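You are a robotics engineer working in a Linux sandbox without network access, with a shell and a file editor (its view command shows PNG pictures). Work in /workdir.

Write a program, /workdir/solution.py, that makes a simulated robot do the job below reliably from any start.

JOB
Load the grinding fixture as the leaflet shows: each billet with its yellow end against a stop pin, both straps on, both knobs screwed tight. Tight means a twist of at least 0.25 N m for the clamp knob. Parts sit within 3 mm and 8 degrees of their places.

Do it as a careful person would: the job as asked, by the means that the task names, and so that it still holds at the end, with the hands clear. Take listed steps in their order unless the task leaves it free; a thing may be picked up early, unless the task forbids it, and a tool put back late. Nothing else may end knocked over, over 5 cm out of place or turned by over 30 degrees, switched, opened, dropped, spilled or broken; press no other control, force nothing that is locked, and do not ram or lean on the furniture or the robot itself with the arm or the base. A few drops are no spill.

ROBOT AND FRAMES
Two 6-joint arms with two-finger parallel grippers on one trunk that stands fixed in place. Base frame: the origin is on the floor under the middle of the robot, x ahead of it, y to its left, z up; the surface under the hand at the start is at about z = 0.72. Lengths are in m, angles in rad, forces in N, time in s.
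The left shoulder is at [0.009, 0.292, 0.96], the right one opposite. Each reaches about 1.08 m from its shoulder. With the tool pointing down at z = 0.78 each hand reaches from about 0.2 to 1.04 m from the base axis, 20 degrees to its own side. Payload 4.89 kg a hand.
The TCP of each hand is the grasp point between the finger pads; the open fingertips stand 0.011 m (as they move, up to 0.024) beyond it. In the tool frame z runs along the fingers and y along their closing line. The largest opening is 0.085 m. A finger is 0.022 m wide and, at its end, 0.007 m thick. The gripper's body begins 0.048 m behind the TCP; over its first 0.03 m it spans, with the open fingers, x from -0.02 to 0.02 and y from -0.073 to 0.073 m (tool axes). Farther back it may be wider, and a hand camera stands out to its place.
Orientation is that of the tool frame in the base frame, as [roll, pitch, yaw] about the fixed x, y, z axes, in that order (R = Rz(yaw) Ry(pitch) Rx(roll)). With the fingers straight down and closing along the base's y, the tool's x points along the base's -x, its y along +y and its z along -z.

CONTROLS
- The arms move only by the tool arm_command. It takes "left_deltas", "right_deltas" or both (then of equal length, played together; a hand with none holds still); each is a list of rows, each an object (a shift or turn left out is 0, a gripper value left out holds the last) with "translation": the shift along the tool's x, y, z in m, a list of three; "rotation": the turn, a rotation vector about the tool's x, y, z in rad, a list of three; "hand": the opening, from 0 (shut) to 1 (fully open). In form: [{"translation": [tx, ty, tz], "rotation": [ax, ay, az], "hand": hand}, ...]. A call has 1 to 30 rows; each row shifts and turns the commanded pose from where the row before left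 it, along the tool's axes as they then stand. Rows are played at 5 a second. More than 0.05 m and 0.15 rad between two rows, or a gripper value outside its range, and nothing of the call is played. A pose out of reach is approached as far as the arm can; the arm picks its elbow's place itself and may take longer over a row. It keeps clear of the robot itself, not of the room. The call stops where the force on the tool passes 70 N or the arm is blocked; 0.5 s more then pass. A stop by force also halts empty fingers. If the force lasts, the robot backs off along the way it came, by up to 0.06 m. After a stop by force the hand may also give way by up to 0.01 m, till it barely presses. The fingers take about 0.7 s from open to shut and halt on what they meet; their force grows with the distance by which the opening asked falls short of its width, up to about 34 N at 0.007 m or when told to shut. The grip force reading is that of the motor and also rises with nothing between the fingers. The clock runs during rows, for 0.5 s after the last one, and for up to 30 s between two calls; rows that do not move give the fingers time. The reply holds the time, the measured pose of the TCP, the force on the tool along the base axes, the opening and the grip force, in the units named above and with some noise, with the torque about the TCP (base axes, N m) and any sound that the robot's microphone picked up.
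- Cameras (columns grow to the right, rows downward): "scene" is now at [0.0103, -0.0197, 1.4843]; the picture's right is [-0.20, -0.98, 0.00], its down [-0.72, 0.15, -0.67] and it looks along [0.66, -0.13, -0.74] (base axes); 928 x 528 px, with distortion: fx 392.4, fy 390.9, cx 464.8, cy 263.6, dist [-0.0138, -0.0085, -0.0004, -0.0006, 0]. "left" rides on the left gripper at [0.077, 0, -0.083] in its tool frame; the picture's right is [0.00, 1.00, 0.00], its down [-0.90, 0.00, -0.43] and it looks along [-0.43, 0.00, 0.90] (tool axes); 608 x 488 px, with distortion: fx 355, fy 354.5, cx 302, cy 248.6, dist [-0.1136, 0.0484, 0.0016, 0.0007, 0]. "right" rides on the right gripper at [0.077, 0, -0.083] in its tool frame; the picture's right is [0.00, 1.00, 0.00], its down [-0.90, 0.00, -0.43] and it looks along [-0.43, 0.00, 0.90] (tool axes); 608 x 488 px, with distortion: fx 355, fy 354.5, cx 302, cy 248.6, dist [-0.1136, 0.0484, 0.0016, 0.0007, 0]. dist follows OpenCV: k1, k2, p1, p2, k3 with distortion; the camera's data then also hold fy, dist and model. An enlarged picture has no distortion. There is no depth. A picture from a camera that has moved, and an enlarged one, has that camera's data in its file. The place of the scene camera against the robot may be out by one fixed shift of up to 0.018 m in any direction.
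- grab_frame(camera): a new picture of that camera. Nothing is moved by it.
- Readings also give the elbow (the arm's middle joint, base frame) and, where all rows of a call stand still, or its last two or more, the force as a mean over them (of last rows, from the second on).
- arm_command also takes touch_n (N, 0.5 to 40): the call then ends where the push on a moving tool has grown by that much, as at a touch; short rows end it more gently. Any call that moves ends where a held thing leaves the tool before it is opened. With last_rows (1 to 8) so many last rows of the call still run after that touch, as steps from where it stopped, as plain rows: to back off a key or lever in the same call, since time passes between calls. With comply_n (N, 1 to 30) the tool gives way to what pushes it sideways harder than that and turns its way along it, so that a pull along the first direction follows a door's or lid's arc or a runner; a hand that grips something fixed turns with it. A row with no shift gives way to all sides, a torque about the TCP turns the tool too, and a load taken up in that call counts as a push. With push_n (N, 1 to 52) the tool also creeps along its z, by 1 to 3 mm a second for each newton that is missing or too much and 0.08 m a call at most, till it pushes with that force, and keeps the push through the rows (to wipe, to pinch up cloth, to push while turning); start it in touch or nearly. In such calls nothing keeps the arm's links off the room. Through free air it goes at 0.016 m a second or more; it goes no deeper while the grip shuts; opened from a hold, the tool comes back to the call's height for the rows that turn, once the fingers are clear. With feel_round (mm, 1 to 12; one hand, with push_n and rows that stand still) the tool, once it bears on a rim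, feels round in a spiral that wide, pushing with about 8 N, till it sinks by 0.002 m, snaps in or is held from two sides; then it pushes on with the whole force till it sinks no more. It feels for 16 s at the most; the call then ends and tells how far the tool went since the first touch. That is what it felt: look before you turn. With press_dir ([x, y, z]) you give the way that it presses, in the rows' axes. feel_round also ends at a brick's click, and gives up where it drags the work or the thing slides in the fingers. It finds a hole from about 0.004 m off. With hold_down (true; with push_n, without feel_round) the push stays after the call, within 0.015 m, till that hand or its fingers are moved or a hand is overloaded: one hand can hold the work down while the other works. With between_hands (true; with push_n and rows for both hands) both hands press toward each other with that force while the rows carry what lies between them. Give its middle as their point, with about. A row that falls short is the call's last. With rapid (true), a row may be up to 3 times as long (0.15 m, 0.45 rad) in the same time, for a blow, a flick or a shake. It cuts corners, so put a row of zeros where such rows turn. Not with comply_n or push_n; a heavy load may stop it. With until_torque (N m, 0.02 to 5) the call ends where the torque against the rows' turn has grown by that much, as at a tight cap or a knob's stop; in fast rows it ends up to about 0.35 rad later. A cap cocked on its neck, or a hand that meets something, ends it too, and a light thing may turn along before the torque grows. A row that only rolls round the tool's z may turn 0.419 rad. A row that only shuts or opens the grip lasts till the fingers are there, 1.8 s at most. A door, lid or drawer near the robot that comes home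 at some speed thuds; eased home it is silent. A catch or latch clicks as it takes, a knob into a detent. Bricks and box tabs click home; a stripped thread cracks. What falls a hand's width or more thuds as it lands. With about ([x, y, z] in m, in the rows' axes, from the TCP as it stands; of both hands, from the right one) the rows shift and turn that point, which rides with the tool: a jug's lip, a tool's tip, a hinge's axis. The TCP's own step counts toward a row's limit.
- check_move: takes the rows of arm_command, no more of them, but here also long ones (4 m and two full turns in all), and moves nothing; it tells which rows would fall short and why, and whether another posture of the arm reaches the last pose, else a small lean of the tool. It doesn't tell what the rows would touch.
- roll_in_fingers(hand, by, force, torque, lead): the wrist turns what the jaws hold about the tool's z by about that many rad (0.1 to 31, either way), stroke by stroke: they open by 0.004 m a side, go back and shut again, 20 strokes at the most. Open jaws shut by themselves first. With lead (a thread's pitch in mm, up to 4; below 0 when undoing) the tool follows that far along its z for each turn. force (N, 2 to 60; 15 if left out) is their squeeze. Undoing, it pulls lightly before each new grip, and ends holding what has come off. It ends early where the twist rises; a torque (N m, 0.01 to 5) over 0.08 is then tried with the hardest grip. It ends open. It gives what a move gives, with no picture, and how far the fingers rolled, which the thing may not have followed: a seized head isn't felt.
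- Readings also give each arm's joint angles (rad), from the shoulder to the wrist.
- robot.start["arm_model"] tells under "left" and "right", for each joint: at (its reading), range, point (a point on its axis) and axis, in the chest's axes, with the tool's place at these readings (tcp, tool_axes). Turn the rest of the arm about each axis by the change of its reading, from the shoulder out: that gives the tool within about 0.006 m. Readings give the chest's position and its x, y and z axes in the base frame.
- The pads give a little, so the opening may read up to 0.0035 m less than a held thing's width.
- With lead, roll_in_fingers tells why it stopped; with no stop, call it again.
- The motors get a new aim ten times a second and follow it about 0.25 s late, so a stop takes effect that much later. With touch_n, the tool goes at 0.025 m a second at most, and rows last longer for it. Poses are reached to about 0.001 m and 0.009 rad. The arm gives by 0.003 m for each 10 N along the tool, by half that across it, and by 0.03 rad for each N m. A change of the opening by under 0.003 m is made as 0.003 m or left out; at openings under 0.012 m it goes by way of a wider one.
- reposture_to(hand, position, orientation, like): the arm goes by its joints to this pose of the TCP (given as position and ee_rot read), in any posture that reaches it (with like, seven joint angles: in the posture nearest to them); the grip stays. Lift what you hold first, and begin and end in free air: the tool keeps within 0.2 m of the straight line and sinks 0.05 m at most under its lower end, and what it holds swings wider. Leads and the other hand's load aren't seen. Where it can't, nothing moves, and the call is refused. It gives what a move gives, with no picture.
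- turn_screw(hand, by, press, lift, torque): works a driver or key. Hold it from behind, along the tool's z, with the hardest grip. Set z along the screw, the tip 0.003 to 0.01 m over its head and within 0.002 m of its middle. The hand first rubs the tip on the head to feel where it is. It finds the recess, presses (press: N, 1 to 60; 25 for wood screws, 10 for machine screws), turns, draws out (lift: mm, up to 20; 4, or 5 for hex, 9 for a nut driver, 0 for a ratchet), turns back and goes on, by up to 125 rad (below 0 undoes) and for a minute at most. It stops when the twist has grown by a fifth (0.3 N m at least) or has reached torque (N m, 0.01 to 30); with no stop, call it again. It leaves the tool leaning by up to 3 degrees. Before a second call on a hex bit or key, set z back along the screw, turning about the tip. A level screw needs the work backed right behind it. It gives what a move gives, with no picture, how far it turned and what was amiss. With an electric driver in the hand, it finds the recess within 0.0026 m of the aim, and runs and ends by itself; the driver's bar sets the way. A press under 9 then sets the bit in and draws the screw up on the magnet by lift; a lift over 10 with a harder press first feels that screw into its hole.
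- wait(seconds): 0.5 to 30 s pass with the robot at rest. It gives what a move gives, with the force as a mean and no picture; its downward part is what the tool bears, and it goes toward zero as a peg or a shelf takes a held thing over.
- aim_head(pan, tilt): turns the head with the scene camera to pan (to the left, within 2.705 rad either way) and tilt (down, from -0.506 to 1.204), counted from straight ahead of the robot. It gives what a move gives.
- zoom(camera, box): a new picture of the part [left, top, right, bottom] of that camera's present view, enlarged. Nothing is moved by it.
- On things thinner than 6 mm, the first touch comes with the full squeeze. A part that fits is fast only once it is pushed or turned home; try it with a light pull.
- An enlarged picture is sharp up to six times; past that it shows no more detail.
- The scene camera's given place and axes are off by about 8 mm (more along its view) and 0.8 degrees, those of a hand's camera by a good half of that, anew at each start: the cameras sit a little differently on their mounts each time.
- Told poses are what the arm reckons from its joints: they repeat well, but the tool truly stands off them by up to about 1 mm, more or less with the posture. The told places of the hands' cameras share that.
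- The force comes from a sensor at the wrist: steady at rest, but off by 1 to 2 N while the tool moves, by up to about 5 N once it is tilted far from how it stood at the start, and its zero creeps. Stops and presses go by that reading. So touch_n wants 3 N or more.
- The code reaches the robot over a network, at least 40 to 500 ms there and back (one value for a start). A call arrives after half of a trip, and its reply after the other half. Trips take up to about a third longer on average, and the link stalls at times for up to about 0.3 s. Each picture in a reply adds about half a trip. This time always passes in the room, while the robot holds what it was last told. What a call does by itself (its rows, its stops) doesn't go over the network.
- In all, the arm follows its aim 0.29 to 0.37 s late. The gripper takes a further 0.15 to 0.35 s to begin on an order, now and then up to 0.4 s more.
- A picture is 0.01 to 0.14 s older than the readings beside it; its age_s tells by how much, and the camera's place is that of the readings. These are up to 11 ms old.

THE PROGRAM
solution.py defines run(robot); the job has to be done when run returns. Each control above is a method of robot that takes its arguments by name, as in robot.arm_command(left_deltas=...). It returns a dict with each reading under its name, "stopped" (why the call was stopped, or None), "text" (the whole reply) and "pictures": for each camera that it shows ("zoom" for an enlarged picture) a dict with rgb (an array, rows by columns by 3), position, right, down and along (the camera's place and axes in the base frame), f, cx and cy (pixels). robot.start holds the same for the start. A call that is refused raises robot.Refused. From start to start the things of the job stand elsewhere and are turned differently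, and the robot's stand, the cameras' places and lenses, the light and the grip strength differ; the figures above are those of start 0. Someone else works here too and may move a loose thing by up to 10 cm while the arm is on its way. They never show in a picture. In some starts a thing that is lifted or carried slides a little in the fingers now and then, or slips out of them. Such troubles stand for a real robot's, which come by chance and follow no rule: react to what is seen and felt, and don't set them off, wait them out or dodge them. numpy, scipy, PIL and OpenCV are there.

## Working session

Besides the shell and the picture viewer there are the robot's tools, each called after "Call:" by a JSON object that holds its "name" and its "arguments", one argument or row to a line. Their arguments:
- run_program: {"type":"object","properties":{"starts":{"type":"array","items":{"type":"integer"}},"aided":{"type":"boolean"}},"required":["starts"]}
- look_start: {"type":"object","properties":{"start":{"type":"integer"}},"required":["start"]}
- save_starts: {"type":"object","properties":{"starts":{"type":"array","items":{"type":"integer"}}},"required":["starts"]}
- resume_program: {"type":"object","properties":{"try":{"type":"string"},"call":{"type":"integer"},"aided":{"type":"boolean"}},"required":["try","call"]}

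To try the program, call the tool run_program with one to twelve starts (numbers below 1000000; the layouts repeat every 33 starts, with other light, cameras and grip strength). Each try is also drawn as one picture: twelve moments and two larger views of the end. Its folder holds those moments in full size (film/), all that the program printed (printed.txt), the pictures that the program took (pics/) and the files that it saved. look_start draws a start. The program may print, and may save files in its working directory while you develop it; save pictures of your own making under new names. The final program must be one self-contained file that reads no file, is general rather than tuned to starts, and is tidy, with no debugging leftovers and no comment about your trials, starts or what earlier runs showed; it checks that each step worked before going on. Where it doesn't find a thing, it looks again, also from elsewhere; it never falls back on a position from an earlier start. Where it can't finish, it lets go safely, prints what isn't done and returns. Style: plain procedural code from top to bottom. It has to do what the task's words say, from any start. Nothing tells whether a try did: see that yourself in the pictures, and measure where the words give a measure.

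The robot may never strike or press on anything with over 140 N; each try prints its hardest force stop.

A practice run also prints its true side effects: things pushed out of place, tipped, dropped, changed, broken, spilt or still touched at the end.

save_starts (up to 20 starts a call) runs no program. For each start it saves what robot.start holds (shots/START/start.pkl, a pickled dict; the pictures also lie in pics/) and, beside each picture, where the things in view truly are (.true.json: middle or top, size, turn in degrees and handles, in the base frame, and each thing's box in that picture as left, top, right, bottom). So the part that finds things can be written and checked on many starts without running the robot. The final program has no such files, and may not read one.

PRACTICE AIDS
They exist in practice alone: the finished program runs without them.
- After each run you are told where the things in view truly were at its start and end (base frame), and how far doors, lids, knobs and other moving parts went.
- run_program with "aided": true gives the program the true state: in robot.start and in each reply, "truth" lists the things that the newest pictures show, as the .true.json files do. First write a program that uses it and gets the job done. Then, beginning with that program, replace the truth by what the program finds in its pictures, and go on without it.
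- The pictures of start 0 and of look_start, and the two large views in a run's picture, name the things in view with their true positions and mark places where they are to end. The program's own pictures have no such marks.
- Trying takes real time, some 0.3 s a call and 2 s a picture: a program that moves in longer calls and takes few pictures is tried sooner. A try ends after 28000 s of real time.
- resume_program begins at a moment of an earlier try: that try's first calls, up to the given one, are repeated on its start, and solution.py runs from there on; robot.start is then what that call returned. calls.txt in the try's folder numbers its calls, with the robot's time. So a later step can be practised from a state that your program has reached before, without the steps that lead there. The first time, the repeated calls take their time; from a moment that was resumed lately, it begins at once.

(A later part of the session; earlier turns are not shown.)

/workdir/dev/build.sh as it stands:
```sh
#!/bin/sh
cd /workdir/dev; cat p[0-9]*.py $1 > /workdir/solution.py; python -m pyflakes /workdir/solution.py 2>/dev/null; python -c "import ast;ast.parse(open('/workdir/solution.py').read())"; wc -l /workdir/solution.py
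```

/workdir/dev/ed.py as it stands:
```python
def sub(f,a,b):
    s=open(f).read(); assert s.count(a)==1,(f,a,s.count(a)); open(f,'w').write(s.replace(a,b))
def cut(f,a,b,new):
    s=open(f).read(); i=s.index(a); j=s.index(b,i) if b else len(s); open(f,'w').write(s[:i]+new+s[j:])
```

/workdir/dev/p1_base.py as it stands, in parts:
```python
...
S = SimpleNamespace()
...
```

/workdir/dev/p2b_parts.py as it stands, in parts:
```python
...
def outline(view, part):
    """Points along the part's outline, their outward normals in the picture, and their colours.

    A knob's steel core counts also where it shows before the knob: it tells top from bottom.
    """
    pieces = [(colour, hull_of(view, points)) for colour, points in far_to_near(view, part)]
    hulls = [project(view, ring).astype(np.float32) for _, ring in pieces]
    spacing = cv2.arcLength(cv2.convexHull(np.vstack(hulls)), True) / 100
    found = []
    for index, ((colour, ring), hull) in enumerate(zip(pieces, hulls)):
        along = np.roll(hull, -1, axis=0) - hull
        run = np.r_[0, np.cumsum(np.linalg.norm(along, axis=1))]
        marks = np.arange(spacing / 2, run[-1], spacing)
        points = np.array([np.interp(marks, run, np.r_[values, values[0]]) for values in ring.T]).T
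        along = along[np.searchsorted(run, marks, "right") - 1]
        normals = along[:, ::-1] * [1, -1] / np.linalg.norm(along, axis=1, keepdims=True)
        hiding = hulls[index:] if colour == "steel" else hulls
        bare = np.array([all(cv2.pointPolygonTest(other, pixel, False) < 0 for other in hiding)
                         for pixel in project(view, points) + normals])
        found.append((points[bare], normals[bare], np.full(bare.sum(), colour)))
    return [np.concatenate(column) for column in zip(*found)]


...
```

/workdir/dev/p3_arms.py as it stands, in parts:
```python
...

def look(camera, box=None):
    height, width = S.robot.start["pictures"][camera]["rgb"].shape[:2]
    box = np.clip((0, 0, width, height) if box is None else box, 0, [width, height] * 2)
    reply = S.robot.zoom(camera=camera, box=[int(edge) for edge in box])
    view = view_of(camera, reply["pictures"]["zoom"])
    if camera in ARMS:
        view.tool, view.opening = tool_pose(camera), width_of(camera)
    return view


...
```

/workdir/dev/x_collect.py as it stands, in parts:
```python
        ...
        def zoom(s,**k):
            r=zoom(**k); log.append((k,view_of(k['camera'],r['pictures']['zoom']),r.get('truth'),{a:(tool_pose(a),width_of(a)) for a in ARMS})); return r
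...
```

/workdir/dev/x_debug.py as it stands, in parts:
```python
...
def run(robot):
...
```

```bash
cd /workdir/dev && cat lib.py | head -40; sed -i 's/^for sc,r,z in .*/for sc,r,z in ((1.0,0.0122,0.0146),):/' t_knobhold.py && time python t_knobhold.py
```

```text
import sys,glob,pickle,time; sys.path.insert(0,'/workdir/dev')
import util
for _f in sorted(glob.glob('/workdir/dev/p[0-9]*.py')): exec(compile(open(_f).read(),_f,'exec'))
np.set_printoptions(precision=4,suppress=True,linewidth=160)
NAMES={'stop pin':PIN,'short billet':BILLET,'clamp strap':STRAP,'clamp knob':KNOB}
def true_part(t):
    k=NAMES[t['name']]; P=frame(t['centre'],np.radians(t['yaw'])+(np.pi/6 if k is KNOB else 0))
    if t['tilt']>45: P=P@frame(pitch=np.pi/2)
    return part_at(k,P)
def draw(view,parts,im=None,col=(0,255,0)):
    im=view.rgb.copy() if im is None else im
    for p in parts:
        for c,pts in p.kind.pieces:
            pts=shown_points(p,pts); cv2.polylines(im,[(project(view,hull_of(view,pts))*16).round().astype('i4')],True,col,1,cv2.LINE_AA,4)
    return im
def load_log(d):
    log,st=pickle.load(open(d+'/log.pkl','rb')); vars(S).update(st)
    for k,v,t,h in log:
        if v.camera in ARMS: v.tool,v.opening=h[v.camera]
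    return log
def yaw_err(p,q):
    per={id(PIN):np.pi,id(BILLET):2*np.pi,id(STRAP):np.pi,id(KNOB):np.pi/3}[id(p.kind)]
    if p.kind is PIN: return 0.0
    d=yaw_of(p.pose)-yaw_of(q.pose); return np.degrees((d+per/2)%per-per/2)
KN={k.name:k for k in KINDS}
def load_run(d):
    log,st=pickle.load(open('/workdir/runs/'+d+'/log.pkl','rb')); vars(S).update(st); S.failed_poses=[]
    return log
def entry(log,i):
    e=log[i]; v=SimpleNamespace(**vars(e['view'])); v.rgb=cv2.imdecode(v.rgb,1)
    if v.camera in ARMS: v.tool,v.opening=e['hands'][v.camera]
    S.parts=[part_at(KN[n],p,f) for n,p,f in e['parts']]; S.placed=[part_at(KN[n],p,f) for n,p,f in e['placed']]
    return v,[t for t in e['truth'] or [] if t['name'] in NAMES]
def fx(p): return apply(inverse(S.fixture),p)
49
s1.000 r0.0122 z0.0146 
  med [ 0.38  0.12  0.24  0.05  0.97 -0.3  -0.01  0.  ] 
  p10 [-0.22 -0.65 -0.74 -0.46  0.93 -0.88 -0.63  0.  ] 
  p90 [0.85 0.77 0.97 0.76 1.   0.57 0.61 1.  ]
real	0m6.297s
user	0m5.766s
sys	0m0.643s
```

```bash
cd /workdir/dev && cat > /tmp/e2.py <<'EOF'
import sys; sys.path.insert(0,'/workdir/dev')
from ed import *
sub('p2b_parts.py','''        run = np.r_[0, np.cumsum(np.linalg.norm(along, axis=1))]
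        marks = np.arange(spacing / 2, run[-1], spacing)
        points = np.array([np.interp(marks, run, np.r_[values, values[0]]) for values in ring.T]).T
        along = along[np.searchsorted(run, marks, "right") - 1]''','''        way = np.r_[0, np.cumsum(np.linalg.norm(along, axis=1))]
        marks = np.arange(spacing / 2, way[-1], spacing)
        points = np.array([np.interp(marks, way, np.r_[values, values[0]]) for values in ring.T]).T
        along = along[np.searchsorted(way, marks, "right") - 1]''')
sub('p3_arms.py','''def look(camera, box=None):
    height, width = S.robot.start["pictures"][camera]["rgb"].shape[:2]
    box = np.clip((0, 0, width, height) if box is None else box, 0, [width, height] * 2)
    reply = S.robot.zoom(camera=camera, box=[int(edge) for edge in box])''','''def look(camera, window=None):
    """A picture without distortion of all that the camera sees, or of a window in it."""
    height, width = S.robot.start["pictures"][camera]["rgb"].shape[:2]
    window = np.clip((0, 0, width, height) if window is None else window, 0, [width, height] * 2)
    reply = S.robot.zoom(camera=camera, box=[int(edge) for edge in window])''')
EOF
python /tmp/e2.py && ./build.sh x_debug.py
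```

```text
1532 /workdir/solution.py
```

Call:
{"name": "run_program", "arguments": {
  "starts": [33,34,35,36,37,39,40,43,44,46,50,51],
  "aided": true
}}

```text
start 33: the program ran to its end; ended at 1196 s after 368 calls; force stops 0; side effects: none; picture: runs/024_start33/film.png
truly, at the start (base frame, m): stop pin middle [0.699, -0.323, 0.745], turned -135.0 degrees; short billet middle [0.885, 0.214, 0.736], turned -30.0 degrees; stop pin middle [0.668, -0.354, 0.745], turned -135.0 degrees; short billet middle [0.901, 0.1, 0.736], turned -121.0 degrees; stop pin middle [0.637, -0.385, 0.745], turned -135.0 degrees; short billet middle [1.06, 0.082, 0.736], turned 26.0 degrees; stop pin middle [0.573, -0.428, 0.741], turned -132.0 degrees; short billet middle [0.986, 0.047, 0.736], turned -164.0 degrees; clamp strap middle [0.561, -0.247, 0.73], turned -124.0 degrees; clamp strap middle [0.579, -0.313, 0.73], turned -129.0 degrees; clamp knob middle [0.631, -0.079, 0.733], turned -87.0 degrees; clamp knob middle [0.517, -0.192, 0.733], turned 156.0 degrees
truly, at the end (base frame, m): stop pin middle [0.867, -0.078, 0.747], turned -86.0 degrees; short billet middle [0.745, -0.142, 0.756], turned -136.0 degrees; stop pin middle [0.774, -0.171, 0.747], turned -84.0 degrees; short billet middle [0.699, -0.188, 0.756], turned -134.0 degrees; stop pin middle [0.728, -0.217, 0.747], turned -47.0 degrees; short billet middle [0.838, -0.049, 0.756], turned -136.0 degrees; stop pin middle [0.822, -0.123, 0.747], turned 96.0 degrees; short billet middle [0.793, -0.094, 0.756], turned -136.0 degrees; clamp strap middle [0.819, -0.074, 0.777], turned -135.0 degrees; clamp strap middle [0.726, -0.168, 0.777], turned -135.0 degrees; clamp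 knob middle [0.819, -0.075, 0.8], turned -126.0 degrees; clamp knob middle [0.725, -0.168, 0.8], turned 138.0 degrees
Trying again: the stop pin has slid in the fingers
Trying again: the right hand didn't get where it should (stopped in row 30 (right hand): the held thing left the tool; the commanded pose is now the measured one)
Trying again: the billet isn't in the fingers
The fixture is loaded and both knobs are tight.
end sim 1194 real 1536 calls 368

start 34: the program ran to its end; ended at 943 s after 266 calls; force stops 0; side effects: none; picture: runs/024_start34/film.png
truly, at the start (base frame, m): stop pin middle [0.664, -0.146, 0.745], turned -135.0 degrees; short billet middle [0.939, 0.342, 0.736], turned -135.0 degrees; stop pin middle [0.633, -0.177, 0.745], turned -135.0 degrees; short billet middle [0.85, 0.329, 0.736], turned 124.0 degrees; stop pin middle [0.602, -0.209, 0.745], turned -135.0 degrees; short billet middle [1.007, 0.285, 0.736], turned 56.0 degrees; stop pin middle [0.571, -0.24, 0.745], turned -135.0 degrees; short billet middle [0.962, 0.208, 0.736], turned -116.0 degrees; clamp strap middle [0.502, 0.055, 0.73], turned -163.0 degrees; clamp strap middle [0.484, -0.102, 0.73], turned 32.0 degrees; clamp knob middle [0.558, 0.131, 0.733], turned 80.0 degrees; clamp knob middle [0.408, -0.071, 0.733], turned -109.0 degrees
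truly, at the end (base frame, m): stop pin middle [0.786, 0.054, 0.747], turned -109.0 degrees; short billet middle [0.664, -0.011, 0.756], turned -135.0 degrees; stop pin middle [0.738, 0.006, 0.747], turned -109.0 degrees; short billet middle [0.709, 0.034, 0.756], turned -135.0 degrees; stop pin middle [0.831, 0.099, 0.747], turned -46.0 degrees; short billet middle [0.803, 0.128, 0.756], turned -135.0 degrees; stop pin middle [0.693, -0.04, 0.747], turned -85.0 degrees; short billet middle [0.758, 0.083, 0.756], turned -135.0 degrees; clamp strap middle [0.784, 0.102, 0.777], turned -135.0 degrees; clamp strap middle [0.691, 0.008, 0.777], turned 45.0 degrees; clamp knob middle [0.783, 0.102, 0.8], turned 48.0 degrees; clamp knob middle [0.69, 0.008, 0.8], turned -145.0 degrees
The fixture is loaded and both knobs are tight.
end sim 942 real 1232 calls 266

start 35: the program ran to its end; ended at 960 s after 284 calls; force stops 0; side effects: none; picture: runs/024_start35/film.png
truly, at the start (base frame, m): stop pin middle [0.735, -0.217, 0.745], turned -135.0 degrees; short billet middle [0.824, 0.248, 0.736], turned -14.0 degrees; stop pin middle [0.704, -0.248, 0.745], turned -135.0 degrees; short billet middle [0.787, 0.154, 0.736], turned -127.0 degrees; stop pin middle [0.673, -0.279, 0.745], turned -135.0 degrees; short billet middle [1.009, 0.201, 0.736], turned 52.0 degrees; stop pin middle [0.649, -0.409, 0.741], turned -118.0 degrees; short billet middle [1.043, 0.025, 0.736], turned -168.0 degrees; clamp strap middle [0.586, -0.095, 0.73], turned 101.0 degrees; clamp strap middle [0.624, -0.24, 0.73], turned -128.0 degrees; clamp knob middle [0.642, 0.044, 0.733], turned 89.0 degrees; clamp knob middle [0.531, -0.185, 0.733], turned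 76.0 degrees
truly, at the end (base frame, m): stop pin middle [0.902, 0.029, 0.747], turned -123.0 degrees; short billet middle [0.874, 0.058, 0.756], turned -135.0 degrees; stop pin middle [0.857, -0.017, 0.747], turned -84.0 degrees; short billet middle [0.78, -0.036, 0.756], turned -135.0 degrees; stop pin middle [0.809, -0.065, 0.747], turned -84.0 degrees; short billet middle [0.828, 0.012, 0.756], turned -135.0 degrees; stop pin middle [0.764, -0.11, 0.747], turned -58.0 degrees; short billet middle [0.735, -0.081, 0.756], turned -135.0 degrees; clamp strap middle [0.854, 0.032, 0.777], turned -135.0 degrees; clamp strap middle [0.762, -0.062, 0.777], turned -135.0 degrees; clamp knob middle [0.761, -0.062, 0.8], turned 25.0 degrees; clamp knob middle [0.854, 0.031, 0.8], turned 75.0 degrees
Trying again: the billet isn't in the fingers
The fixture is loaded and both knobs are tight.
end sim 960 real 1304 calls 284

start 36: the program ran to its end; ended at 970 s after 273 calls; force stops 0; side effects: none; picture: runs/024_start36/film.png
truly, at the start (base frame, m): stop pin middle [0.735, -0.217, 0.745], turned -135.0 degrees; short billet middle [0.816, 0.258, 0.736], turned -123.0 degrees; stop pin middle [0.704, -0.248, 0.745], turned -135.0 degrees; short billet middle [0.883, 0.181, 0.736], turned -130.0 degrees; stop pin middle [0.673, -0.279, 0.745], turned -135.0 degrees; short billet middle [0.944, 0.242, 0.736], turned 48.0 degrees; stop pin middle [0.641, -0.31, 0.745], turned -135.0 degrees; short billet middle [0.972, -0.009, 0.736], turned 162.0 degrees; clamp strap middle [0.587, -0.149, 0.73], turned -119.0 degrees; clamp strap middle [0.622, -0.244, 0.73], turned -148.0 degrees; clamp knob middle [0.735, 0.044, 0.733], turned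 1.0 degrees; clamp knob middle [0.489, -0.067, 0.733], turned -100.0 degrees
truly, at the end (base frame, m): stop pin middle [0.902, 0.028, 0.747], turned -117.0 degrees; short billet middle [0.828, 0.013, 0.756], turned -135.0 degrees; stop pin middle [0.857, -0.017, 0.747], turned -85.0 degrees; short billet middle [0.735, -0.081, 0.756], turned -135.0 degrees; stop pin middle [0.809, -0.065, 0.747], turned -84.0 degrees; short billet middle [0.873, 0.057, 0.756], turned -135.0 degrees; stop pin middle [0.763, -0.11, 0.747], turned -85.0 degrees; short billet middle [0.78, -0.036, 0.756], turned -135.0 degrees; clamp strap middle [0.854, 0.031, 0.777], turned 45.0 degrees; clamp strap middle [0.76, -0.062, 0.777], turned -135.0 degrees; clamp knob middle [0.761, -0.062, 0.8], turned -50.0 degrees; clamp knob middle [0.854, 0.031, 0.8], turned -107.0 degrees
Trying again: the billet isn't in the fingers
The fixture is loaded and both knobs are tight.
end sim 969 real 1294 calls 273

start 37: the program ran to its end; ended at 1037 s after 311 calls; force stops 0; side effects: none; picture: runs/024_start37/film.png
truly, at the start (base frame, m): stop pin middle [0.735, -0.076, 0.745], turned -135.0 degrees; short billet middle [0.928, 0.426, 0.736], turned 66.0 degrees; stop pin middle [0.674, -0.095, 0.741], turned -156.0 degrees; short billet middle [0.843, 0.286, 0.736], turned -151.0 degrees; stop pin middle [0.672, -0.138, 0.745], turned -135.0 degrees; short billet middle [1.067, 0.316, 0.736], turned 59.0 degrees; stop pin middle [0.641, -0.169, 0.745], turned -135.0 degrees; short billet middle [1.07, 0.209, 0.736], turned -114.0 degrees; clamp strap middle [0.627, 0.064, 0.73], turned -102.0 degrees; clamp strap middle [0.597, -0.073, 0.73], turned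 14.0 degrees; clamp knob middle [0.731, 0.207, 0.733], turned 172.0 degrees; clamp knob middle [0.534, 0.006, 0.733], turned -153.0 degrees
truly, at the end (base frame, m): stop pin middle [0.902, 0.169, 0.747], turned 19.0 degrees; short billet middle [0.874, 0.199, 0.756], turned -135.0 degrees; stop pin middle [0.764, 0.031, 0.747], turned -135.0 degrees; short billet middle [0.735, 0.06, 0.756], turned -135.0 degrees; stop pin middle [0.857, 0.124, 0.747], turned -58.0 degrees; short billet middle [0.78, 0.105, 0.756], turned -135.0 degrees; stop pin middle [0.809, 0.076, 0.747], turned -58.0 degrees; short billet middle [0.828, 0.154, 0.756], turned -135.0 degrees; clamp strap middle [0.854, 0.173, 0.777], turned 45.0 degrees; clamp strap middle [0.76, 0.079, 0.777], turned 45.0 degrees; clamp knob middle [0.761, 0.079, 0.8], turned 128.0 degrees; clamp knob middle [0.854, 0.173, 0.8], turned -169.0 degrees
Trying again: the left hand didn't get where it should (stopped in row 12 (left hand): the held thing left the tool; the commanded pose is now the measured one)
Trying again: the billet isn't in the fingers
The fixture is loaded and both knobs are tight.
end sim 1036 real 1449 calls 311

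start 39: the program ran to its end; ended at 1176 s after 340 calls; force stops 0; side effects: none; picture: runs/024_start39/film.png
truly, at the start (base frame, m): stop pin middle [0.817, -0.181, 0.726], turned 11.0 degrees; short billet middle [0.95, 0.323, 0.736], turned -128.0 degrees; stop pin middle [0.674, -0.242, 0.741], turned 99.0 degrees; short billet middle [0.812, 0.146, 0.736], turned -134.0 degrees; stop pin middle [0.673, -0.279, 0.745], turned -135.0 degrees; short billet middle [1.047, 0.252, 0.736], turned 73.0 degrees; stop pin middle [0.724, -0.347, 0.741], turned -59.0 degrees; short billet middle [1.041, 0.129, 0.736], turned -127.0 degrees; clamp strap middle [0.627, -0.026, 0.73], turned -125.0 degrees; clamp strap middle [0.596, -0.197, 0.73], turned -162.0 degrees; clamp knob middle [0.565, 0.011, 0.733], turned -41.0 degrees; clamp knob middle [0.468, -0.169, 0.733], turned -56.0 degrees
truly, at the end (base frame, m): stop pin middle [0.902, 0.028, 0.747], turned 71.0 degrees; short billet middle [0.828, 0.012, 0.756], turned -135.0 degrees; stop pin middle [0.764, -0.11, 0.747], turned 98.0 degrees; short billet middle [0.735, -0.081, 0.756], turned -135.0 degrees; stop pin middle [0.857, -0.017, 0.747], turned -135.0 degrees; short billet middle [0.873, 0.057, 0.756], turned -135.0 degrees; short billet middle [0.78, -0.035, 0.756], turned -135.0 degrees; clamp strap middle [0.853, 0.032, 0.777], turned -135.0 degrees; clamp strap middle [0.761, -0.062, 0.777], turned -135.0 degrees; clamp knob middle [0.761, -0.062, 0.8], turned -85.0 degrees; clamp knob middle [0.854, 0.031, 0.8], turned -70.0 degrees
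Trying again: the stop pin has slid in the fingers
Trying again: the stop pin has slid in the fingers
The fixture is loaded and both knobs are tight.
end sim 1174 real 1584 calls 340

start 40: the program ran to its end; ended at 957 s after 261 calls; force stops 0; side effects: none; picture: runs/024_start40/film.png
truly, at the start (base frame, m): stop pin middle [0.823, -0.134, 0.745], turned -90.0 degrees; short billet middle [0.652, 0.375, 0.736], turned -115.0 degrees; stop pin middle [0.823, -0.178, 0.745], turned -90.0 degrees; short billet middle [0.671, 0.242, 0.736], turned -62.0 degrees; stop pin middle [0.823, -0.222, 0.745], turned -90.0 degrees; short billet middle [0.743, 0.378, 0.736], turned 86.0 degrees; stop pin middle [0.823, -0.266, 0.745], turned -90.0 degrees; short billet middle [0.862, 0.212, 0.736], turned -70.0 degrees; clamp strap middle [0.634, -0.051, 0.73], turned -123.0 degrees; clamp strap middle [0.768, -0.221, 0.73], turned -94.0 degrees; clamp knob middle [0.623, -0.162, 0.733], turned -126.0 degrees; clamp knob middle [0.635, -0.315, 0.733], turned -118.0 degrees
truly, at the end (base frame, m): stop pin middle [0.768, 0.026, 0.747], turned -13.0 degrees; short billet middle [0.727, 0.158, 0.756], turned -90.0 degrees; stop pin middle [0.768, 0.158, 0.747], turned -64.0 degrees; short billet middle [0.727, -0.038, 0.756], turned -90.0 degrees; stop pin middle [0.768, -0.038, 0.747], turned 13.0 degrees; short billet middle [0.727, 0.094, 0.756], turned -90.0 degrees; stop pin middle [0.768, 0.093, 0.747], turned 0.0 degrees; short billet middle [0.727, 0.026, 0.756], turned -90.0 degrees; clamp strap middle [0.731, 0.126, 0.777], turned -90.0 degrees; clamp strap middle [0.732, -0.006, 0.777], turned -90.0 degrees; clamp knob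 middle [0.732, 0.126, 0.8], turned -138.0 degrees; clamp knob middle [0.732, -0.006, 0.8], turned -133.0 degrees; finger nut middle [0.608, 0.605, 0.727], turned -90.0 degrees; finger nut middle [0.608, 0.675, 0.727], turned -90.0 degrees
Trying again: the billet isn't in the fingers
The fixture is loaded and both knobs are tight.
end sim 956 real 1263 calls 261

start 43: the program ran to its end; ended at 844 s after 245 calls; force stops 0; side effects: none; picture: runs/024_start43/film.png
truly, at the start (base frame, m): stop pin middle [0.735, -0.076, 0.745], turned -135.0 degrees; short billet middle [1.001, 0.393, 0.736], turned -159.0 degrees; stop pin middle [0.704, -0.107, 0.745], turned -135.0 degrees; short billet middle [0.863, 0.377, 0.736], turned -66.0 degrees; stop pin middle [0.672, -0.138, 0.745], turned -135.0 degrees; short billet middle [0.913, 0.297, 0.736], turned 28.0 degrees; stop pin middle [0.641, -0.169, 0.745], turned -135.0 degrees; short billet middle [0.999, 0.137, 0.736], turned -133.0 degrees; clamp strap middle [0.613, 0.076, 0.73], turned -141.0 degrees; clamp strap middle [0.578, -0.047, 0.73], turned -169.0 degrees; clamp knob middle [0.585, 0.158, 0.733], turned -99.0 degrees; clamp knob middle [0.439, 0.003, 0.733], turned 14.0 degrees
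truly, at the end (base frame, m): stop pin middle [0.902, 0.17, 0.747], turned -58.0 degrees; short billet middle [0.874, 0.199, 0.756], turned -135.0 degrees; stop pin middle [0.764, 0.031, 0.747], turned -109.0 degrees; short billet middle [0.735, 0.06, 0.756], turned -135.0 degrees; stop pin middle [0.857, 0.124, 0.747], turned -58.0 degrees; short billet middle [0.828, 0.153, 0.756], turned -135.0 degrees; stop pin middle [0.809, 0.076, 0.747], turned -58.0 degrees; short billet middle [0.78, 0.105, 0.756], turned -135.0 degrees; clamp strap middle [0.762, 0.079, 0.777], turned -135.0 degrees; clamp strap middle [0.854, 0.173, 0.777], turned -135.0 degrees; clamp knob middle [0.854, 0.173, 0.8], turned -138.0 degrees; clamp knob middle [0.761, 0.079, 0.8], turned -6.0 degrees
The fixture is loaded and both knobs are tight.
end sim 843 real 1130 calls 245

start 44: the program ran to its end; ended at 993 s after 296 calls; force stops 0; side effects: none; picture: runs/024_start44/film.png
truly, at the start (base frame, m): stop pin middle [0.735, -0.075, 0.745], turned -135.0 degrees; short billet middle [1.008, 0.423, 0.736], turned -113.0 degrees; stop pin middle [0.704, -0.106, 0.745], turned -135.0 degrees; short billet middle [0.758, 0.316, 0.736], turned 156.0 degrees; stop pin middle [0.673, -0.138, 0.745], turned -135.0 degrees; short billet middle [1.087, 0.293, 0.736], turned 23.0 degrees; stop pin middle [0.641, -0.169, 0.745], turned -135.0 degrees; short billet middle [0.945, 0.32, 0.736], turned -157.0 degrees; clamp strap middle [0.629, 0.055, 0.73], turned -99.0 degrees; clamp strap middle [0.653, -0.038, 0.73], turned -148.0 degrees; clamp knob middle [0.658, 0.199, 0.733], turned 11.0 degrees; clamp knob middle [0.581, 0.13, 0.733], turned -147.0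 degrees
truly, at the end (base frame, m): stop pin middle [0.857, 0.125, 0.747], turned -58.0 degrees; short billet middle [0.735, 0.06, 0.756], turned -135.0 degrees; stop pin middle [0.763, 0.031, 0.747], turned -35.0 degrees; short billet middle [0.828, 0.154, 0.756], turned -135.0 degrees; stop pin middle [0.809, 0.076, 0.747], turned -118.0 degrees; short billet middle [0.78, 0.106, 0.756], turned -135.0 degrees; short billet middle [0.874, 0.199, 0.756], turned -135.0 degrees; clamp strap middle [0.854, 0.173, 0.777], turned 45.0 degrees; clamp strap middle [0.761, 0.08, 0.777], turned -135.0 degrees; clamp knob middle [0.761, 0.079, 0.8], turned -35.0 degrees; clamp knob middle [0.854, 0.173, 0.8], turned 175.0 degrees
The fixture is loaded and both knobs are tight.
end sim 992 real 1333 calls 296

start 46: the program ran to its end; ended at 979 s after 290 calls; force stops 0; side effects: none; picture: runs/024_start46/film.png
truly, at the start (base frame, m): stop pin middle [0.601, -0.076, 0.741], turned 5.0 degrees; short billet middle [0.821, 0.425, 0.736], turned -108.0 degrees; stop pin middle [0.566, -0.127, 0.741], turned 36.0 degrees; short billet middle [0.701, 0.236, 0.736], turned -113.0 degrees; stop pin middle [0.566, -0.173, 0.745], turned -135.0 degrees; short billet middle [1.006, 0.26, 0.736], turned 45.0 degrees; stop pin middle [0.573, -0.275, 0.741], turned -29.0 degrees; short billet middle [0.821, 0.278, 0.736], turned 152.0 degrees; clamp strap middle [0.447, -0.053, 0.73], turned -150.0 degrees; clamp strap middle [0.5, -0.106, 0.73], turned -164.0 degrees; clamp knob middle [0.544, 0.032, 0.733], turned -54.0 degrees; clamp knob middle [0.485, 0.07, 0.733], turned -166.0 degrees; leaflet middle [0.849, -0.115, 0.853], turned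 -125.0 degrees
truly, at the end (base frame, m): stop pin middle [0.657, -0.004, 0.747], turned 39.0 degrees; short billet middle [0.722, 0.118, 0.756], turned -135.0 degrees; stop pin middle [0.703, 0.041, 0.747], turned 4.0 degrees; short billet middle [0.629, 0.025, 0.756], turned -135.0 degrees; short billet middle [0.673, 0.07, 0.756], turned -134.0 degrees; stop pin middle [0.751, 0.089, 0.747], turned 19.0 degrees; short billet middle [0.767, 0.164, 0.756], turned -135.0 degrees; clamp strap middle [0.749, 0.137, 0.777], turned -135.0 degrees; clamp strap middle [0.655, 0.043, 0.777], turned -135.0 degrees; clamp knob middle [0.748, 0.137, 0.8], turned -81.0 degrees; clamp knob middle [0.655, 0.044, 0.8], turned 143.0 degrees
Trying again: the stop pin has slid in the fingers
Trying again: the billet met something on the way to its place
The fixture is loaded and both knobs are tight.
end sim 979 real 1307 calls 290

start 50: the program ran to its end; ended at 995 s after 286 calls; force stops 0; side effects: none; picture: runs/024_start50/film.png
truly, at the start (base frame, m): stop pin middle [0.699, -0.181, 0.745], turned -135.0 degrees; short billet middle [0.947, 0.32, 0.736], turned -101.0 degrees; stop pin middle [0.668, -0.213, 0.745], turned -135.0 degrees; short billet middle [0.835, 0.235, 0.736], turned 18.0 degrees; stop pin middle [0.637, -0.244, 0.745], turned -135.0 degrees; short billet middle [1.056, 0.183, 0.736], turned 68.0 degrees; stop pin middle [0.555, -0.315, 0.741], turned 87.0 degrees; short billet middle [1.001, 0.091, 0.736], turned -157.0 degrees; clamp strap middle [0.548, -0.056, 0.73], turned 68.0 degrees; clamp strap middle [0.557, -0.185, 0.73], turned -135.0 degrees; clamp knob middle [0.563, 0.074, 0.733], turned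 137.0 degrees; clamp knob middle [0.447, -0.083, 0.733], turned 120.0 degrees
truly, at the end (base frame, m): stop pin middle [0.728, -0.075, 0.747], turned -108.0 degrees; short billet middle [0.793, 0.048, 0.756], turned -135.0 degrees; stop pin middle [0.867, 0.064, 0.747], turned -57.0 degrees; short billet middle [0.838, 0.093, 0.756], turned -134.0 degrees; short billet middle [0.745, 0.0, 0.756], turned -135.0 degrees; stop pin middle [0.822, 0.018, 0.747], turned 131.0 degrees; short billet middle [0.7, -0.046, 0.756], turned -135.0 degrees; clamp strap middle [0.82, 0.067, 0.777], turned -135.0 degrees; clamp strap middle [0.726, -0.026, 0.777], turned -135.0 degrees; clamp knob middle [0.725, -0.027, 0.8], turned 83.0 degrees; clamp knob middle [0.819, 0.067, 0.8], turned 111.0 degrees
Trying again: the billet isn't in the fingers
The fixture is loaded and both knobs are tight.
end sim 994 real 1344 calls 286

start 51: the program ran to its end; ended at 958 s after 262 calls; force stops 0; side effects: none; picture: runs/024_start51/film.png
truly, at the start (base frame, m): stop pin middle [0.699, -0.182, 0.745], turned -135.0 degrees; short billet middle [0.919, 0.355, 0.736], turned -117.0 degrees; stop pin middle [0.668, -0.213, 0.745], turned -135.0 degrees; short billet middle [0.8, 0.243, 0.736], turned -166.0 degrees; stop pin middle [0.637, -0.244, 0.745], turned -135.0 degrees; short billet middle [1.07, 0.194, 0.736], turned 78.0 degrees; stop pin middle [0.606, -0.275, 0.745], turned -135.0 degrees; short billet middle [0.925, 0.174, 0.736], turned -121.0 degrees; clamp strap middle [0.597, 0.046, 0.73], turned 98.0 degrees; clamp strap middle [0.553, -0.154, 0.73], turned -134.0 degrees; clamp knob middle [0.615, -0.066, 0.733], turned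 -17.0 degrees; clamp knob middle [0.47, -0.048, 0.733], turned -166.0 degrees
truly, at the end (base frame, m): stop pin middle [0.728, -0.075, 0.747], turned -109.0 degrees; short billet middle [0.7, -0.046, 0.756], turned -135.0 degrees; stop pin middle [0.867, 0.064, 0.747], turned -58.0 degrees; short billet middle [0.838, 0.093, 0.756], turned -135.0 degrees; stop pin middle [0.773, -0.03, 0.747], turned -88.0 degrees; short billet middle [0.745, -0.001, 0.756], turned -135.0 degrees; stop pin middle [0.821, 0.018, 0.747], turned -83.0 degrees; short billet middle [0.792, 0.047, 0.756], turned -135.0 degrees; clamp strap middle [0.819, 0.068, 0.777], turned -135.0 degrees; clamp strap middle [0.726, -0.027, 0.777], turned -135.0 degrees; clamp knob middle [0.819, 0.066, 0.8], turned -36.0 degrees; clamp knob middle [0.725, -0.027, 0.8], turned 146.0 degrees
The fixture is loaded and both knobs are tight.
end sim 957 real 1292 calls 262
```

```bash
cd /workdir/runs; for s in 35 36 40 50; do echo "=== $s"; grep -n -B14 -A3 "PRINT Trying" 024_start$s/trace.txt | grep -v "^[0-9]*-  *\(None\|[0-9]\) " | cut -c1-220; done
```

```text
=== 35
168-  257.0 SURVEY billet filled [2] parts 12 
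173-  257.0 PLAN ('left', 'billet', [-0.1994, -0.1742, 0.0171], '->', 0, [-0.0975, -0.0037, 0.0371], 'cost 1.4', 'tilt 0', 'skew 0', 'open 0.051', 'stretch 0.672')
174-  257.0   #117 arm_ l 16  [-0.1853, -0.1654, 0.1076] F [0.5, 0.4, -0.4] w 0.0515  
175-  268.4   #118 zoom[39] left measure
176-  268.4   measure billet [-0.1987, -0.1724, 0.0171] z1.00 sh 0.97 fill 0.94 err [0.9, 0.7, 0.5] yaw -14.0/-14 tilt 0/0 moved 0.0019
177-  268.4   #119 arm_ l 2  [-0.1841, -0.164, 0.0665] F [0.2, 0.4, -0.4] w 0.0515  
178-  269.8   #120 arm_ l 8 {'touch_n': 4.0} [-0.184, -0.1641, 0.0367] F [0.3, 0.3, -0.2] w 0.0515  
179-  272.1   #121 arm_ l 1  [-0.1848, -0.1649, 0.0367] F [0.6, -0.1, -0.4] w 0.0  
180-  273.8   #122 arm_ l 1  [-0.1848, -0.1646, 0.0358] F [0.8, 0.4, 0.2] w 0.0119  
181-  275.2   #123 arm_ l 4  [-0.1847, -0.1647, 0.081] F [0.5, 0.0, -1.4] w 0.0119  
182:  276.7 PRINT Trying again: the billet isn't in the fingers
183-  276.7   #124 arm_ l 16  [-0.0757, -0.6516, 0.3283] F [0.1, 0.4, -0.4] w 0.0119  
184-  280.7   #125 zoom[40] scene survey
185-  280.7   #126 zoom[41] scene survey
=== 36
196-  313.1 SURVEY billet filled [1, 3] parts 12 
201-  313.1 PLAN ('left', 'billet', [-0.2788, -0.0852, 0.0167], '->', None, [-0.3, -0.135, 0.0165], 'cost 2.0', 'tilt 0', 'skew 0', 'open 0.051', 'stretch 0.777')
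202-  313.1   #135 arm_ l 20  [-0.2784, -0.1021, 0.1063] F [-1.3, -0.2, 0.5] w 0.0516  
203-  325.6   #136 zoom[43] left measure
204-  325.6   measure billet [-0.2796, -0.0832, 0.0167] z1.00 sh 0.97 fill 0.96 err [0.4, 0.4, 0.5] yaw 48.0/48 tilt 0/0 moved 0.0021
205-  325.6   #137 arm_ l 2  [-0.2797, -0.0995, 0.0668] F [-0.7, 0.1, 1.1] w 0.0516  
206-  327.1   #138 arm_ l 8 {'touch_n': 4.0} [-0.279, -0.0997, 0.0352] F [-0.4, 0.0, 1.3] w 0.0516  
207-  329.5   #139 arm_ l 1  [-0.2789, -0.0996, 0.0352] F [-0.3, 0.1, 1.3] w 0.0  
208-  331.0   #140 arm_ l 1  [-0.2789, -0.0996, 0.0352] F [-0.5, 0.6, 1.3] w 0.012  
209-  332.4   #141 arm_ l 4  [-0.279, -0.0998, 0.0804] F [-0.2, 0.5, 0.0] w 0.012  
210:  334.0 PRINT Trying again: the billet isn't in the fingers
211-  334.0   #142 arm_ l 20  [-0.0789, -0.6494, 0.3314] F [0.0, -0.1, 0.5] w 0.012  
212-  338.8   #143 zoom[44] scene survey
213-  338.8   #144 zoom[45] scene survey
=== 40
139-  233.2 SURVEY billet filled [] parts 12 
144-  233.2 PLAN ('right', 'billet', [-0.1831, -0.0607, 0.0167], '->', 3, [0.098, -0.0054, 0.0365], 'cost 0.8', 'tilt 0', 'skew 0', 'open 0.051', 'stretch 0.777')
145-  233.2   #98 arm_ r 22  [-0.175, -0.0748, 0.1059] F [-0.2, 0.3, -0.3] w 0.0517  
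146-  254.5   #99 zoom[35] right measure
147-  254.5   measure billet [-0.1826, -0.0597, 0.0167] z1.00 sh 0.97 fill 0.93 err [-0.7, 1.9, 0.5] yaw -62.0/-61 tilt 0/0 moved 0.0011
148-  254.5   #100 arm_ r 2  [-0.1741, -0.0743, 0.066] F [0.4, 0.2, 0.1] w 0.0517  
149-  256.1   #101 arm_ r 8 {'touch_n': 4.0} [-0.1746, -0.0745, 0.0359] F [0.0, -0.5, 0.2] w 0.0517  
150-  258.6   #102 arm_ r 1  [-0.1745, -0.0744, 0.0361] F [-0.1, -0.5, 0.4] w 0.0  
151-  260.2   #103 arm_ r 1  [-0.1745, -0.0744, 0.0361] F [-0.1, -0.1, 0.1] w 0.0119  
152-  261.9   #104 arm_ r 4  [-0.1745, -0.0745, 0.0806] F [0.3, -1.0, 0.0] w 0.0119  
153:  263.5 PRINT Trying again: the billet isn't in the fingers
154-  263.5   #105 arm_ r 22  [0.509, -0.3836, 0.3305] F [-0.3, -0.1, -0.2] w 0.0119  
155-  268.8   #106 zoom[36] scene survey
156-  268.8   #107 zoom[37] scene survey
=== 50
219-  356.0 SURVEY billet filled [0, 1] parts 12 
224-  356.0 PLAN ('right', 'billet', [-0.0595, -0.1366, 0.0165], '->', 2, [0.034, -0.0054, 0.0365], 'cost 1.3', 'tilt 0', 'skew 0', 'open 0.051', 'stretch 0.778')
225-  356.0   #150 arm_ r 21  [-0.0718, -0.1244, 0.1046] F [-0.2, -0.1, 0.2] w 0.0508  
226-  366.6   #151 zoom[47] right measure
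227-  366.6   measure billet [-0.0586, -0.1363, 0.0165] z1.00 sh 0.96 fill 1.00 err [-0.6, -0.5, 0.5] yaw 90.0/90 tilt 0/0 moved 0.0010
228-  366.6   #152 arm_ r 1  [-0.0702, -0.1241, 0.0659] F [0.0, -0.2, 0.2] w 0.0508  
229-  367.9   #153 arm_ r 8 {'touch_n': 4.0} [-0.0702, -0.1239, 0.0354] F [-0.4, 0.0, 0.7] w 0.0508  
230-  370.3   #154 arm_ r 1  [-0.0702, -0.1239, 0.0355] F [-0.6, -0.4, 0.5] w 0.0  
231-  372.1   #155 arm_ r 1  [-0.0702, -0.1239, 0.0355] F [-0.6, 0.0, 0.6] w 0.0121  
232-  373.5   #156 arm_ r 4  [-0.0701, -0.1241, 0.0808] F [-0.1, 0.0, 0.0] w 0.0121  
233:  375.1 PRINT Trying again: the billet isn't in the fingers
234-  375.1   #157 arm_ r 21  [0.63, 0.035, 0.3299] F [-0.2, -0.2, -0.2] w 0.0121  
235-  380.2   #158 zoom[48] scene survey
236-  380.2   #159 zoom[49] scene survey
```

```bash
cd /workdir/dev && cat t_end.py && python t_end.py $(cd ../runs; ls -d 024_*)
```

```text
from lib import *
for run in sys.argv[1:]:
    log=load_run(run)
    # jumps of things between consecutive pictures
    T=[(e['t'],e['ctx'],{(t['name'],t.get('id',None)):t for t in e['truth'] or []},e['truth']) for e in log]
    last=[e for e in log if e['view'].camera=='scene'][-1]
    v,tr=entry(log,log.index(last) if False else max(i for i,e in enumerate(log) if e['view'].camera=='scene'))
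    fixt=[t for t in last['truth'] if 'fixture' in t['name']]
    if run==sys.argv[1]: print(fixt, tr[0])
    out=[]
    for t in tr:
        k=NAMES[t['name']]; p=fx(t['centre']); h=min(k.places,key=lambda h:np.linalg.norm(h[:3,3]-p)); d=(p-h[:3,3])*1000
        y=(t['yaw']-np.degrees(yaw_of(S.fixture))+90)%180-90
        out.append('%s(%.1f,%.1f,%.1f%s)'%(k.name[-3:],*d,'|%.0f'%y if k in (BILLET,STRAP) else ''))
    print(run,*sorted(out))
[] {'name': 'stop pin', 'centre': [0.867, -0.078, 0.747], 'size': [0.012, 0.012, 0.042], 'yaw': -86.0, 'tilt': 1, 'foot_top_z': [0.726, 0.768]}
024_start33 let(-0.8,1.3,0.2|1) let(-1.4,0.9,0.2|-1) let(-1.7,1.0,0.2|-1) let(-1.8,1.2,0.2|-1) nob(-1.3,0.1,-8.3) nob(-1.6,0.5,-8.3) pin(-0.9,1.3,0.7) pin(-1.4,1.0,0.7) pin(-1.8,1.1,0.7) pin(-1.9,1.2,0.7) rap(-2.0,0.8,0.7|0) rap(-2.3,-0.2,0.7|0)
024_start34 let(-0.7,-0.4,-1.0|-0) let(-1.1,-0.5,-1.0|-0) let(-1.7,-0.2,-1.0|-0) let(-2.0,-0.3,-1.0|-0) nob(-0.9,-0.9,-9.5) nob(-1.1,-1.4,-9.5) pin(-0.9,-0.9,-0.5) pin(-1.0,-0.5,-0.5) pin(-1.3,-1.0,-0.5) pin(-1.4,-1.1,-0.5) rap(-1.6,-0.2,-0.5|-0) rap(-1.8,-0.7,-0.5|-0)
024_start35 let(0.2,2.1,0.1|-0) let(0.8,1.2,0.1|-0) let(1.1,1.5,0.1|-0) let(1.2,1.8,0.1|-0) nob(1.0,0.9,-8.4) nob(1.4,1.5,-8.4) pin(1.0,1.2,0.6) pin(1.1,1.4,0.6) pin(1.3,1.5,0.6) pin(1.4,1.8,0.6) rap(0.3,1.6,0.6|-0) rap(0.7,0.8,0.6|-0)
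024_start36 let(-0.3,2.0,-0.3|-0) let(-0.7,1.8,-0.3|-0) let(-0.9,1.4,-0.3|-0) let(0.2,2.3,-0.3|-0) nob(-0.0,1.8,-8.8) nob(-0.5,1.4,-8.8) pin(-0.1,2.1,0.2) pin(-0.2,2.0,0.2) pin(0.1,1.1,0.2) pin(0.3,2.3,0.2) rap(-0.0,1.8,0.2|-0) rap(0.2,0.7,0.2|-0)
024_start37 let(-0.6,0.3,-1.1|0) let(-1.0,0.8,-1.1|0) let(-1.2,-0.9,-1.1|0) let(-1.5,-0.6,-1.1|0) nob(-0.8,0.1,-9.6) nob(-1.0,-1.6,-9.6) pin(-0.4,-0.6,-0.6) pin(-0.8,-0.2,-0.6) pin(-0.9,0.3,-0.6) pin(-1.3,0.8,-0.6) rap(-0.1,-0.6,-0.6|0) rap(-1.0,-1.6,-0.6|0)
024_start39 let(-0.5,1.0,-0.4|-0) let(-0.9,0.9,-0.4|-0) let(-1.4,0.9,-0.4|-0) let(-1.7,0.2,-0.4|-0) nob(-0.7,0.5,-8.9) nob(-1.2,0.4,-8.9) pin(-0.5,1.0,0.1) pin(-0.9,0.9,0.1) pin(-1.0,0.9,0.1) pin(-1.3,0.9,0.1) rap(-0.7,-0.9,0.1|-0) rap(-1.2,0.4,0.1|-0)
024_start40 let(1.6,0.9,-0.3|-0) let(1.6,1.3,-0.3|-0) let(1.6,1.6,-0.3|-0) let(1.6,1.9,-0.3|-0) nob(1.6,0.7,-8.8) nob(1.6,1.3,-8.8) pin(1.8,0.9,0.2) pin(1.8,1.3,0.2) pin(1.8,1.9,0.2) pin(2.8,1.6,0.2) rap(1.6,0.3,0.2|-0) rap(1.6,0.7,0.2|-0)
024_start43 let(-0.7,-0.8,-0.3|-0) let(-0.8,-0.9,-0.3|-0) let(-1.1,-1.0,-0.3|-0) let(-1.7,-0.7,-0.3|-0) nob(-1.0,-1.4,-8.8) nob(-1.2,-1.9,-8.8) pin(-0.6,-0.8,0.2) pin(-0.7,-0.9,0.2) pin(-1.0,-1.4,0.2) pin(-1.1,-1.0,0.2) rap(-1.2,-1.9,0.2|-0) rap(-1.7,-0.7,0.2|-0)
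024_start44 let(0.9,2.1,1.1|0) let(1.1,2.0,1.1|0) let(1.2,1.7,1.1|0) let(1.4,2.9,1.1|0) nob(1.4,1.1,-7.4) nob(1.6,2.3,-7.4) pin(1.1,1.7,1.6) pin(1.4,1.4,1.6) pin(1.6,2.7,1.6) pin(2.0,2.2,1.6) rap(0.9,1.6,1.6|0) rap(1.4,1.1,1.6|0)
024_start46 let(-0.5,-0.9,0.2|1) let(-1.1,-0.1,0.2|-0) let(-1.5,-0.6,0.2|-0) let(-1.6,-0.4,0.2|-0) nob(-0.9,-0.4,-8.3) nob(-1.4,-0.7,-8.3) pin(-0.8,-1.1,0.7) pin(-1.0,-0.1,0.7) pin(-1.1,-0.2,0.7) pin(-1.4,-0.6,0.7) rap(-0.7,-0.0,0.7|-0) rap(-1.6,0.3,0.7|-0)
024_start50 let(-1.0,0.7,-0.5|1) let(-1.1,1.5,-0.5|0) let(-1.3,0.7,-0.5|0) let(-1.4,0.7,-0.5|0) nob(-0.2,0.3,-9.0) nob(-1.1,0.2,-9.0) pin(-0.4,0.8,0.0) pin(-0.6,1.4,0.0) pin(-1.0,0.7,0.0) pin(-1.5,0.7,0.0) rap(-1.6,0.3,0.0|0) rap(-1.8,0.9,0.0|0)
024_start51 let(-0.7,1.4,-0.2|-0) let(-1.0,0.8,-0.2|-0) let(-1.1,1.3,-0.2|-0) let(0.1,0.7,-0.2|-0) nob(-0.2,0.2,-8.7) nob(-0.4,1.0,-8.7) pin(-0.3,0.6,0.3) pin(-0.9,0.8,0.3) pin(0.0,0.7,0.3) pin(0.1,0.7,0.3) rap(-0.9,0.9,0.3|-0) rap(-1.8,-0.4,0.3|-0)
```

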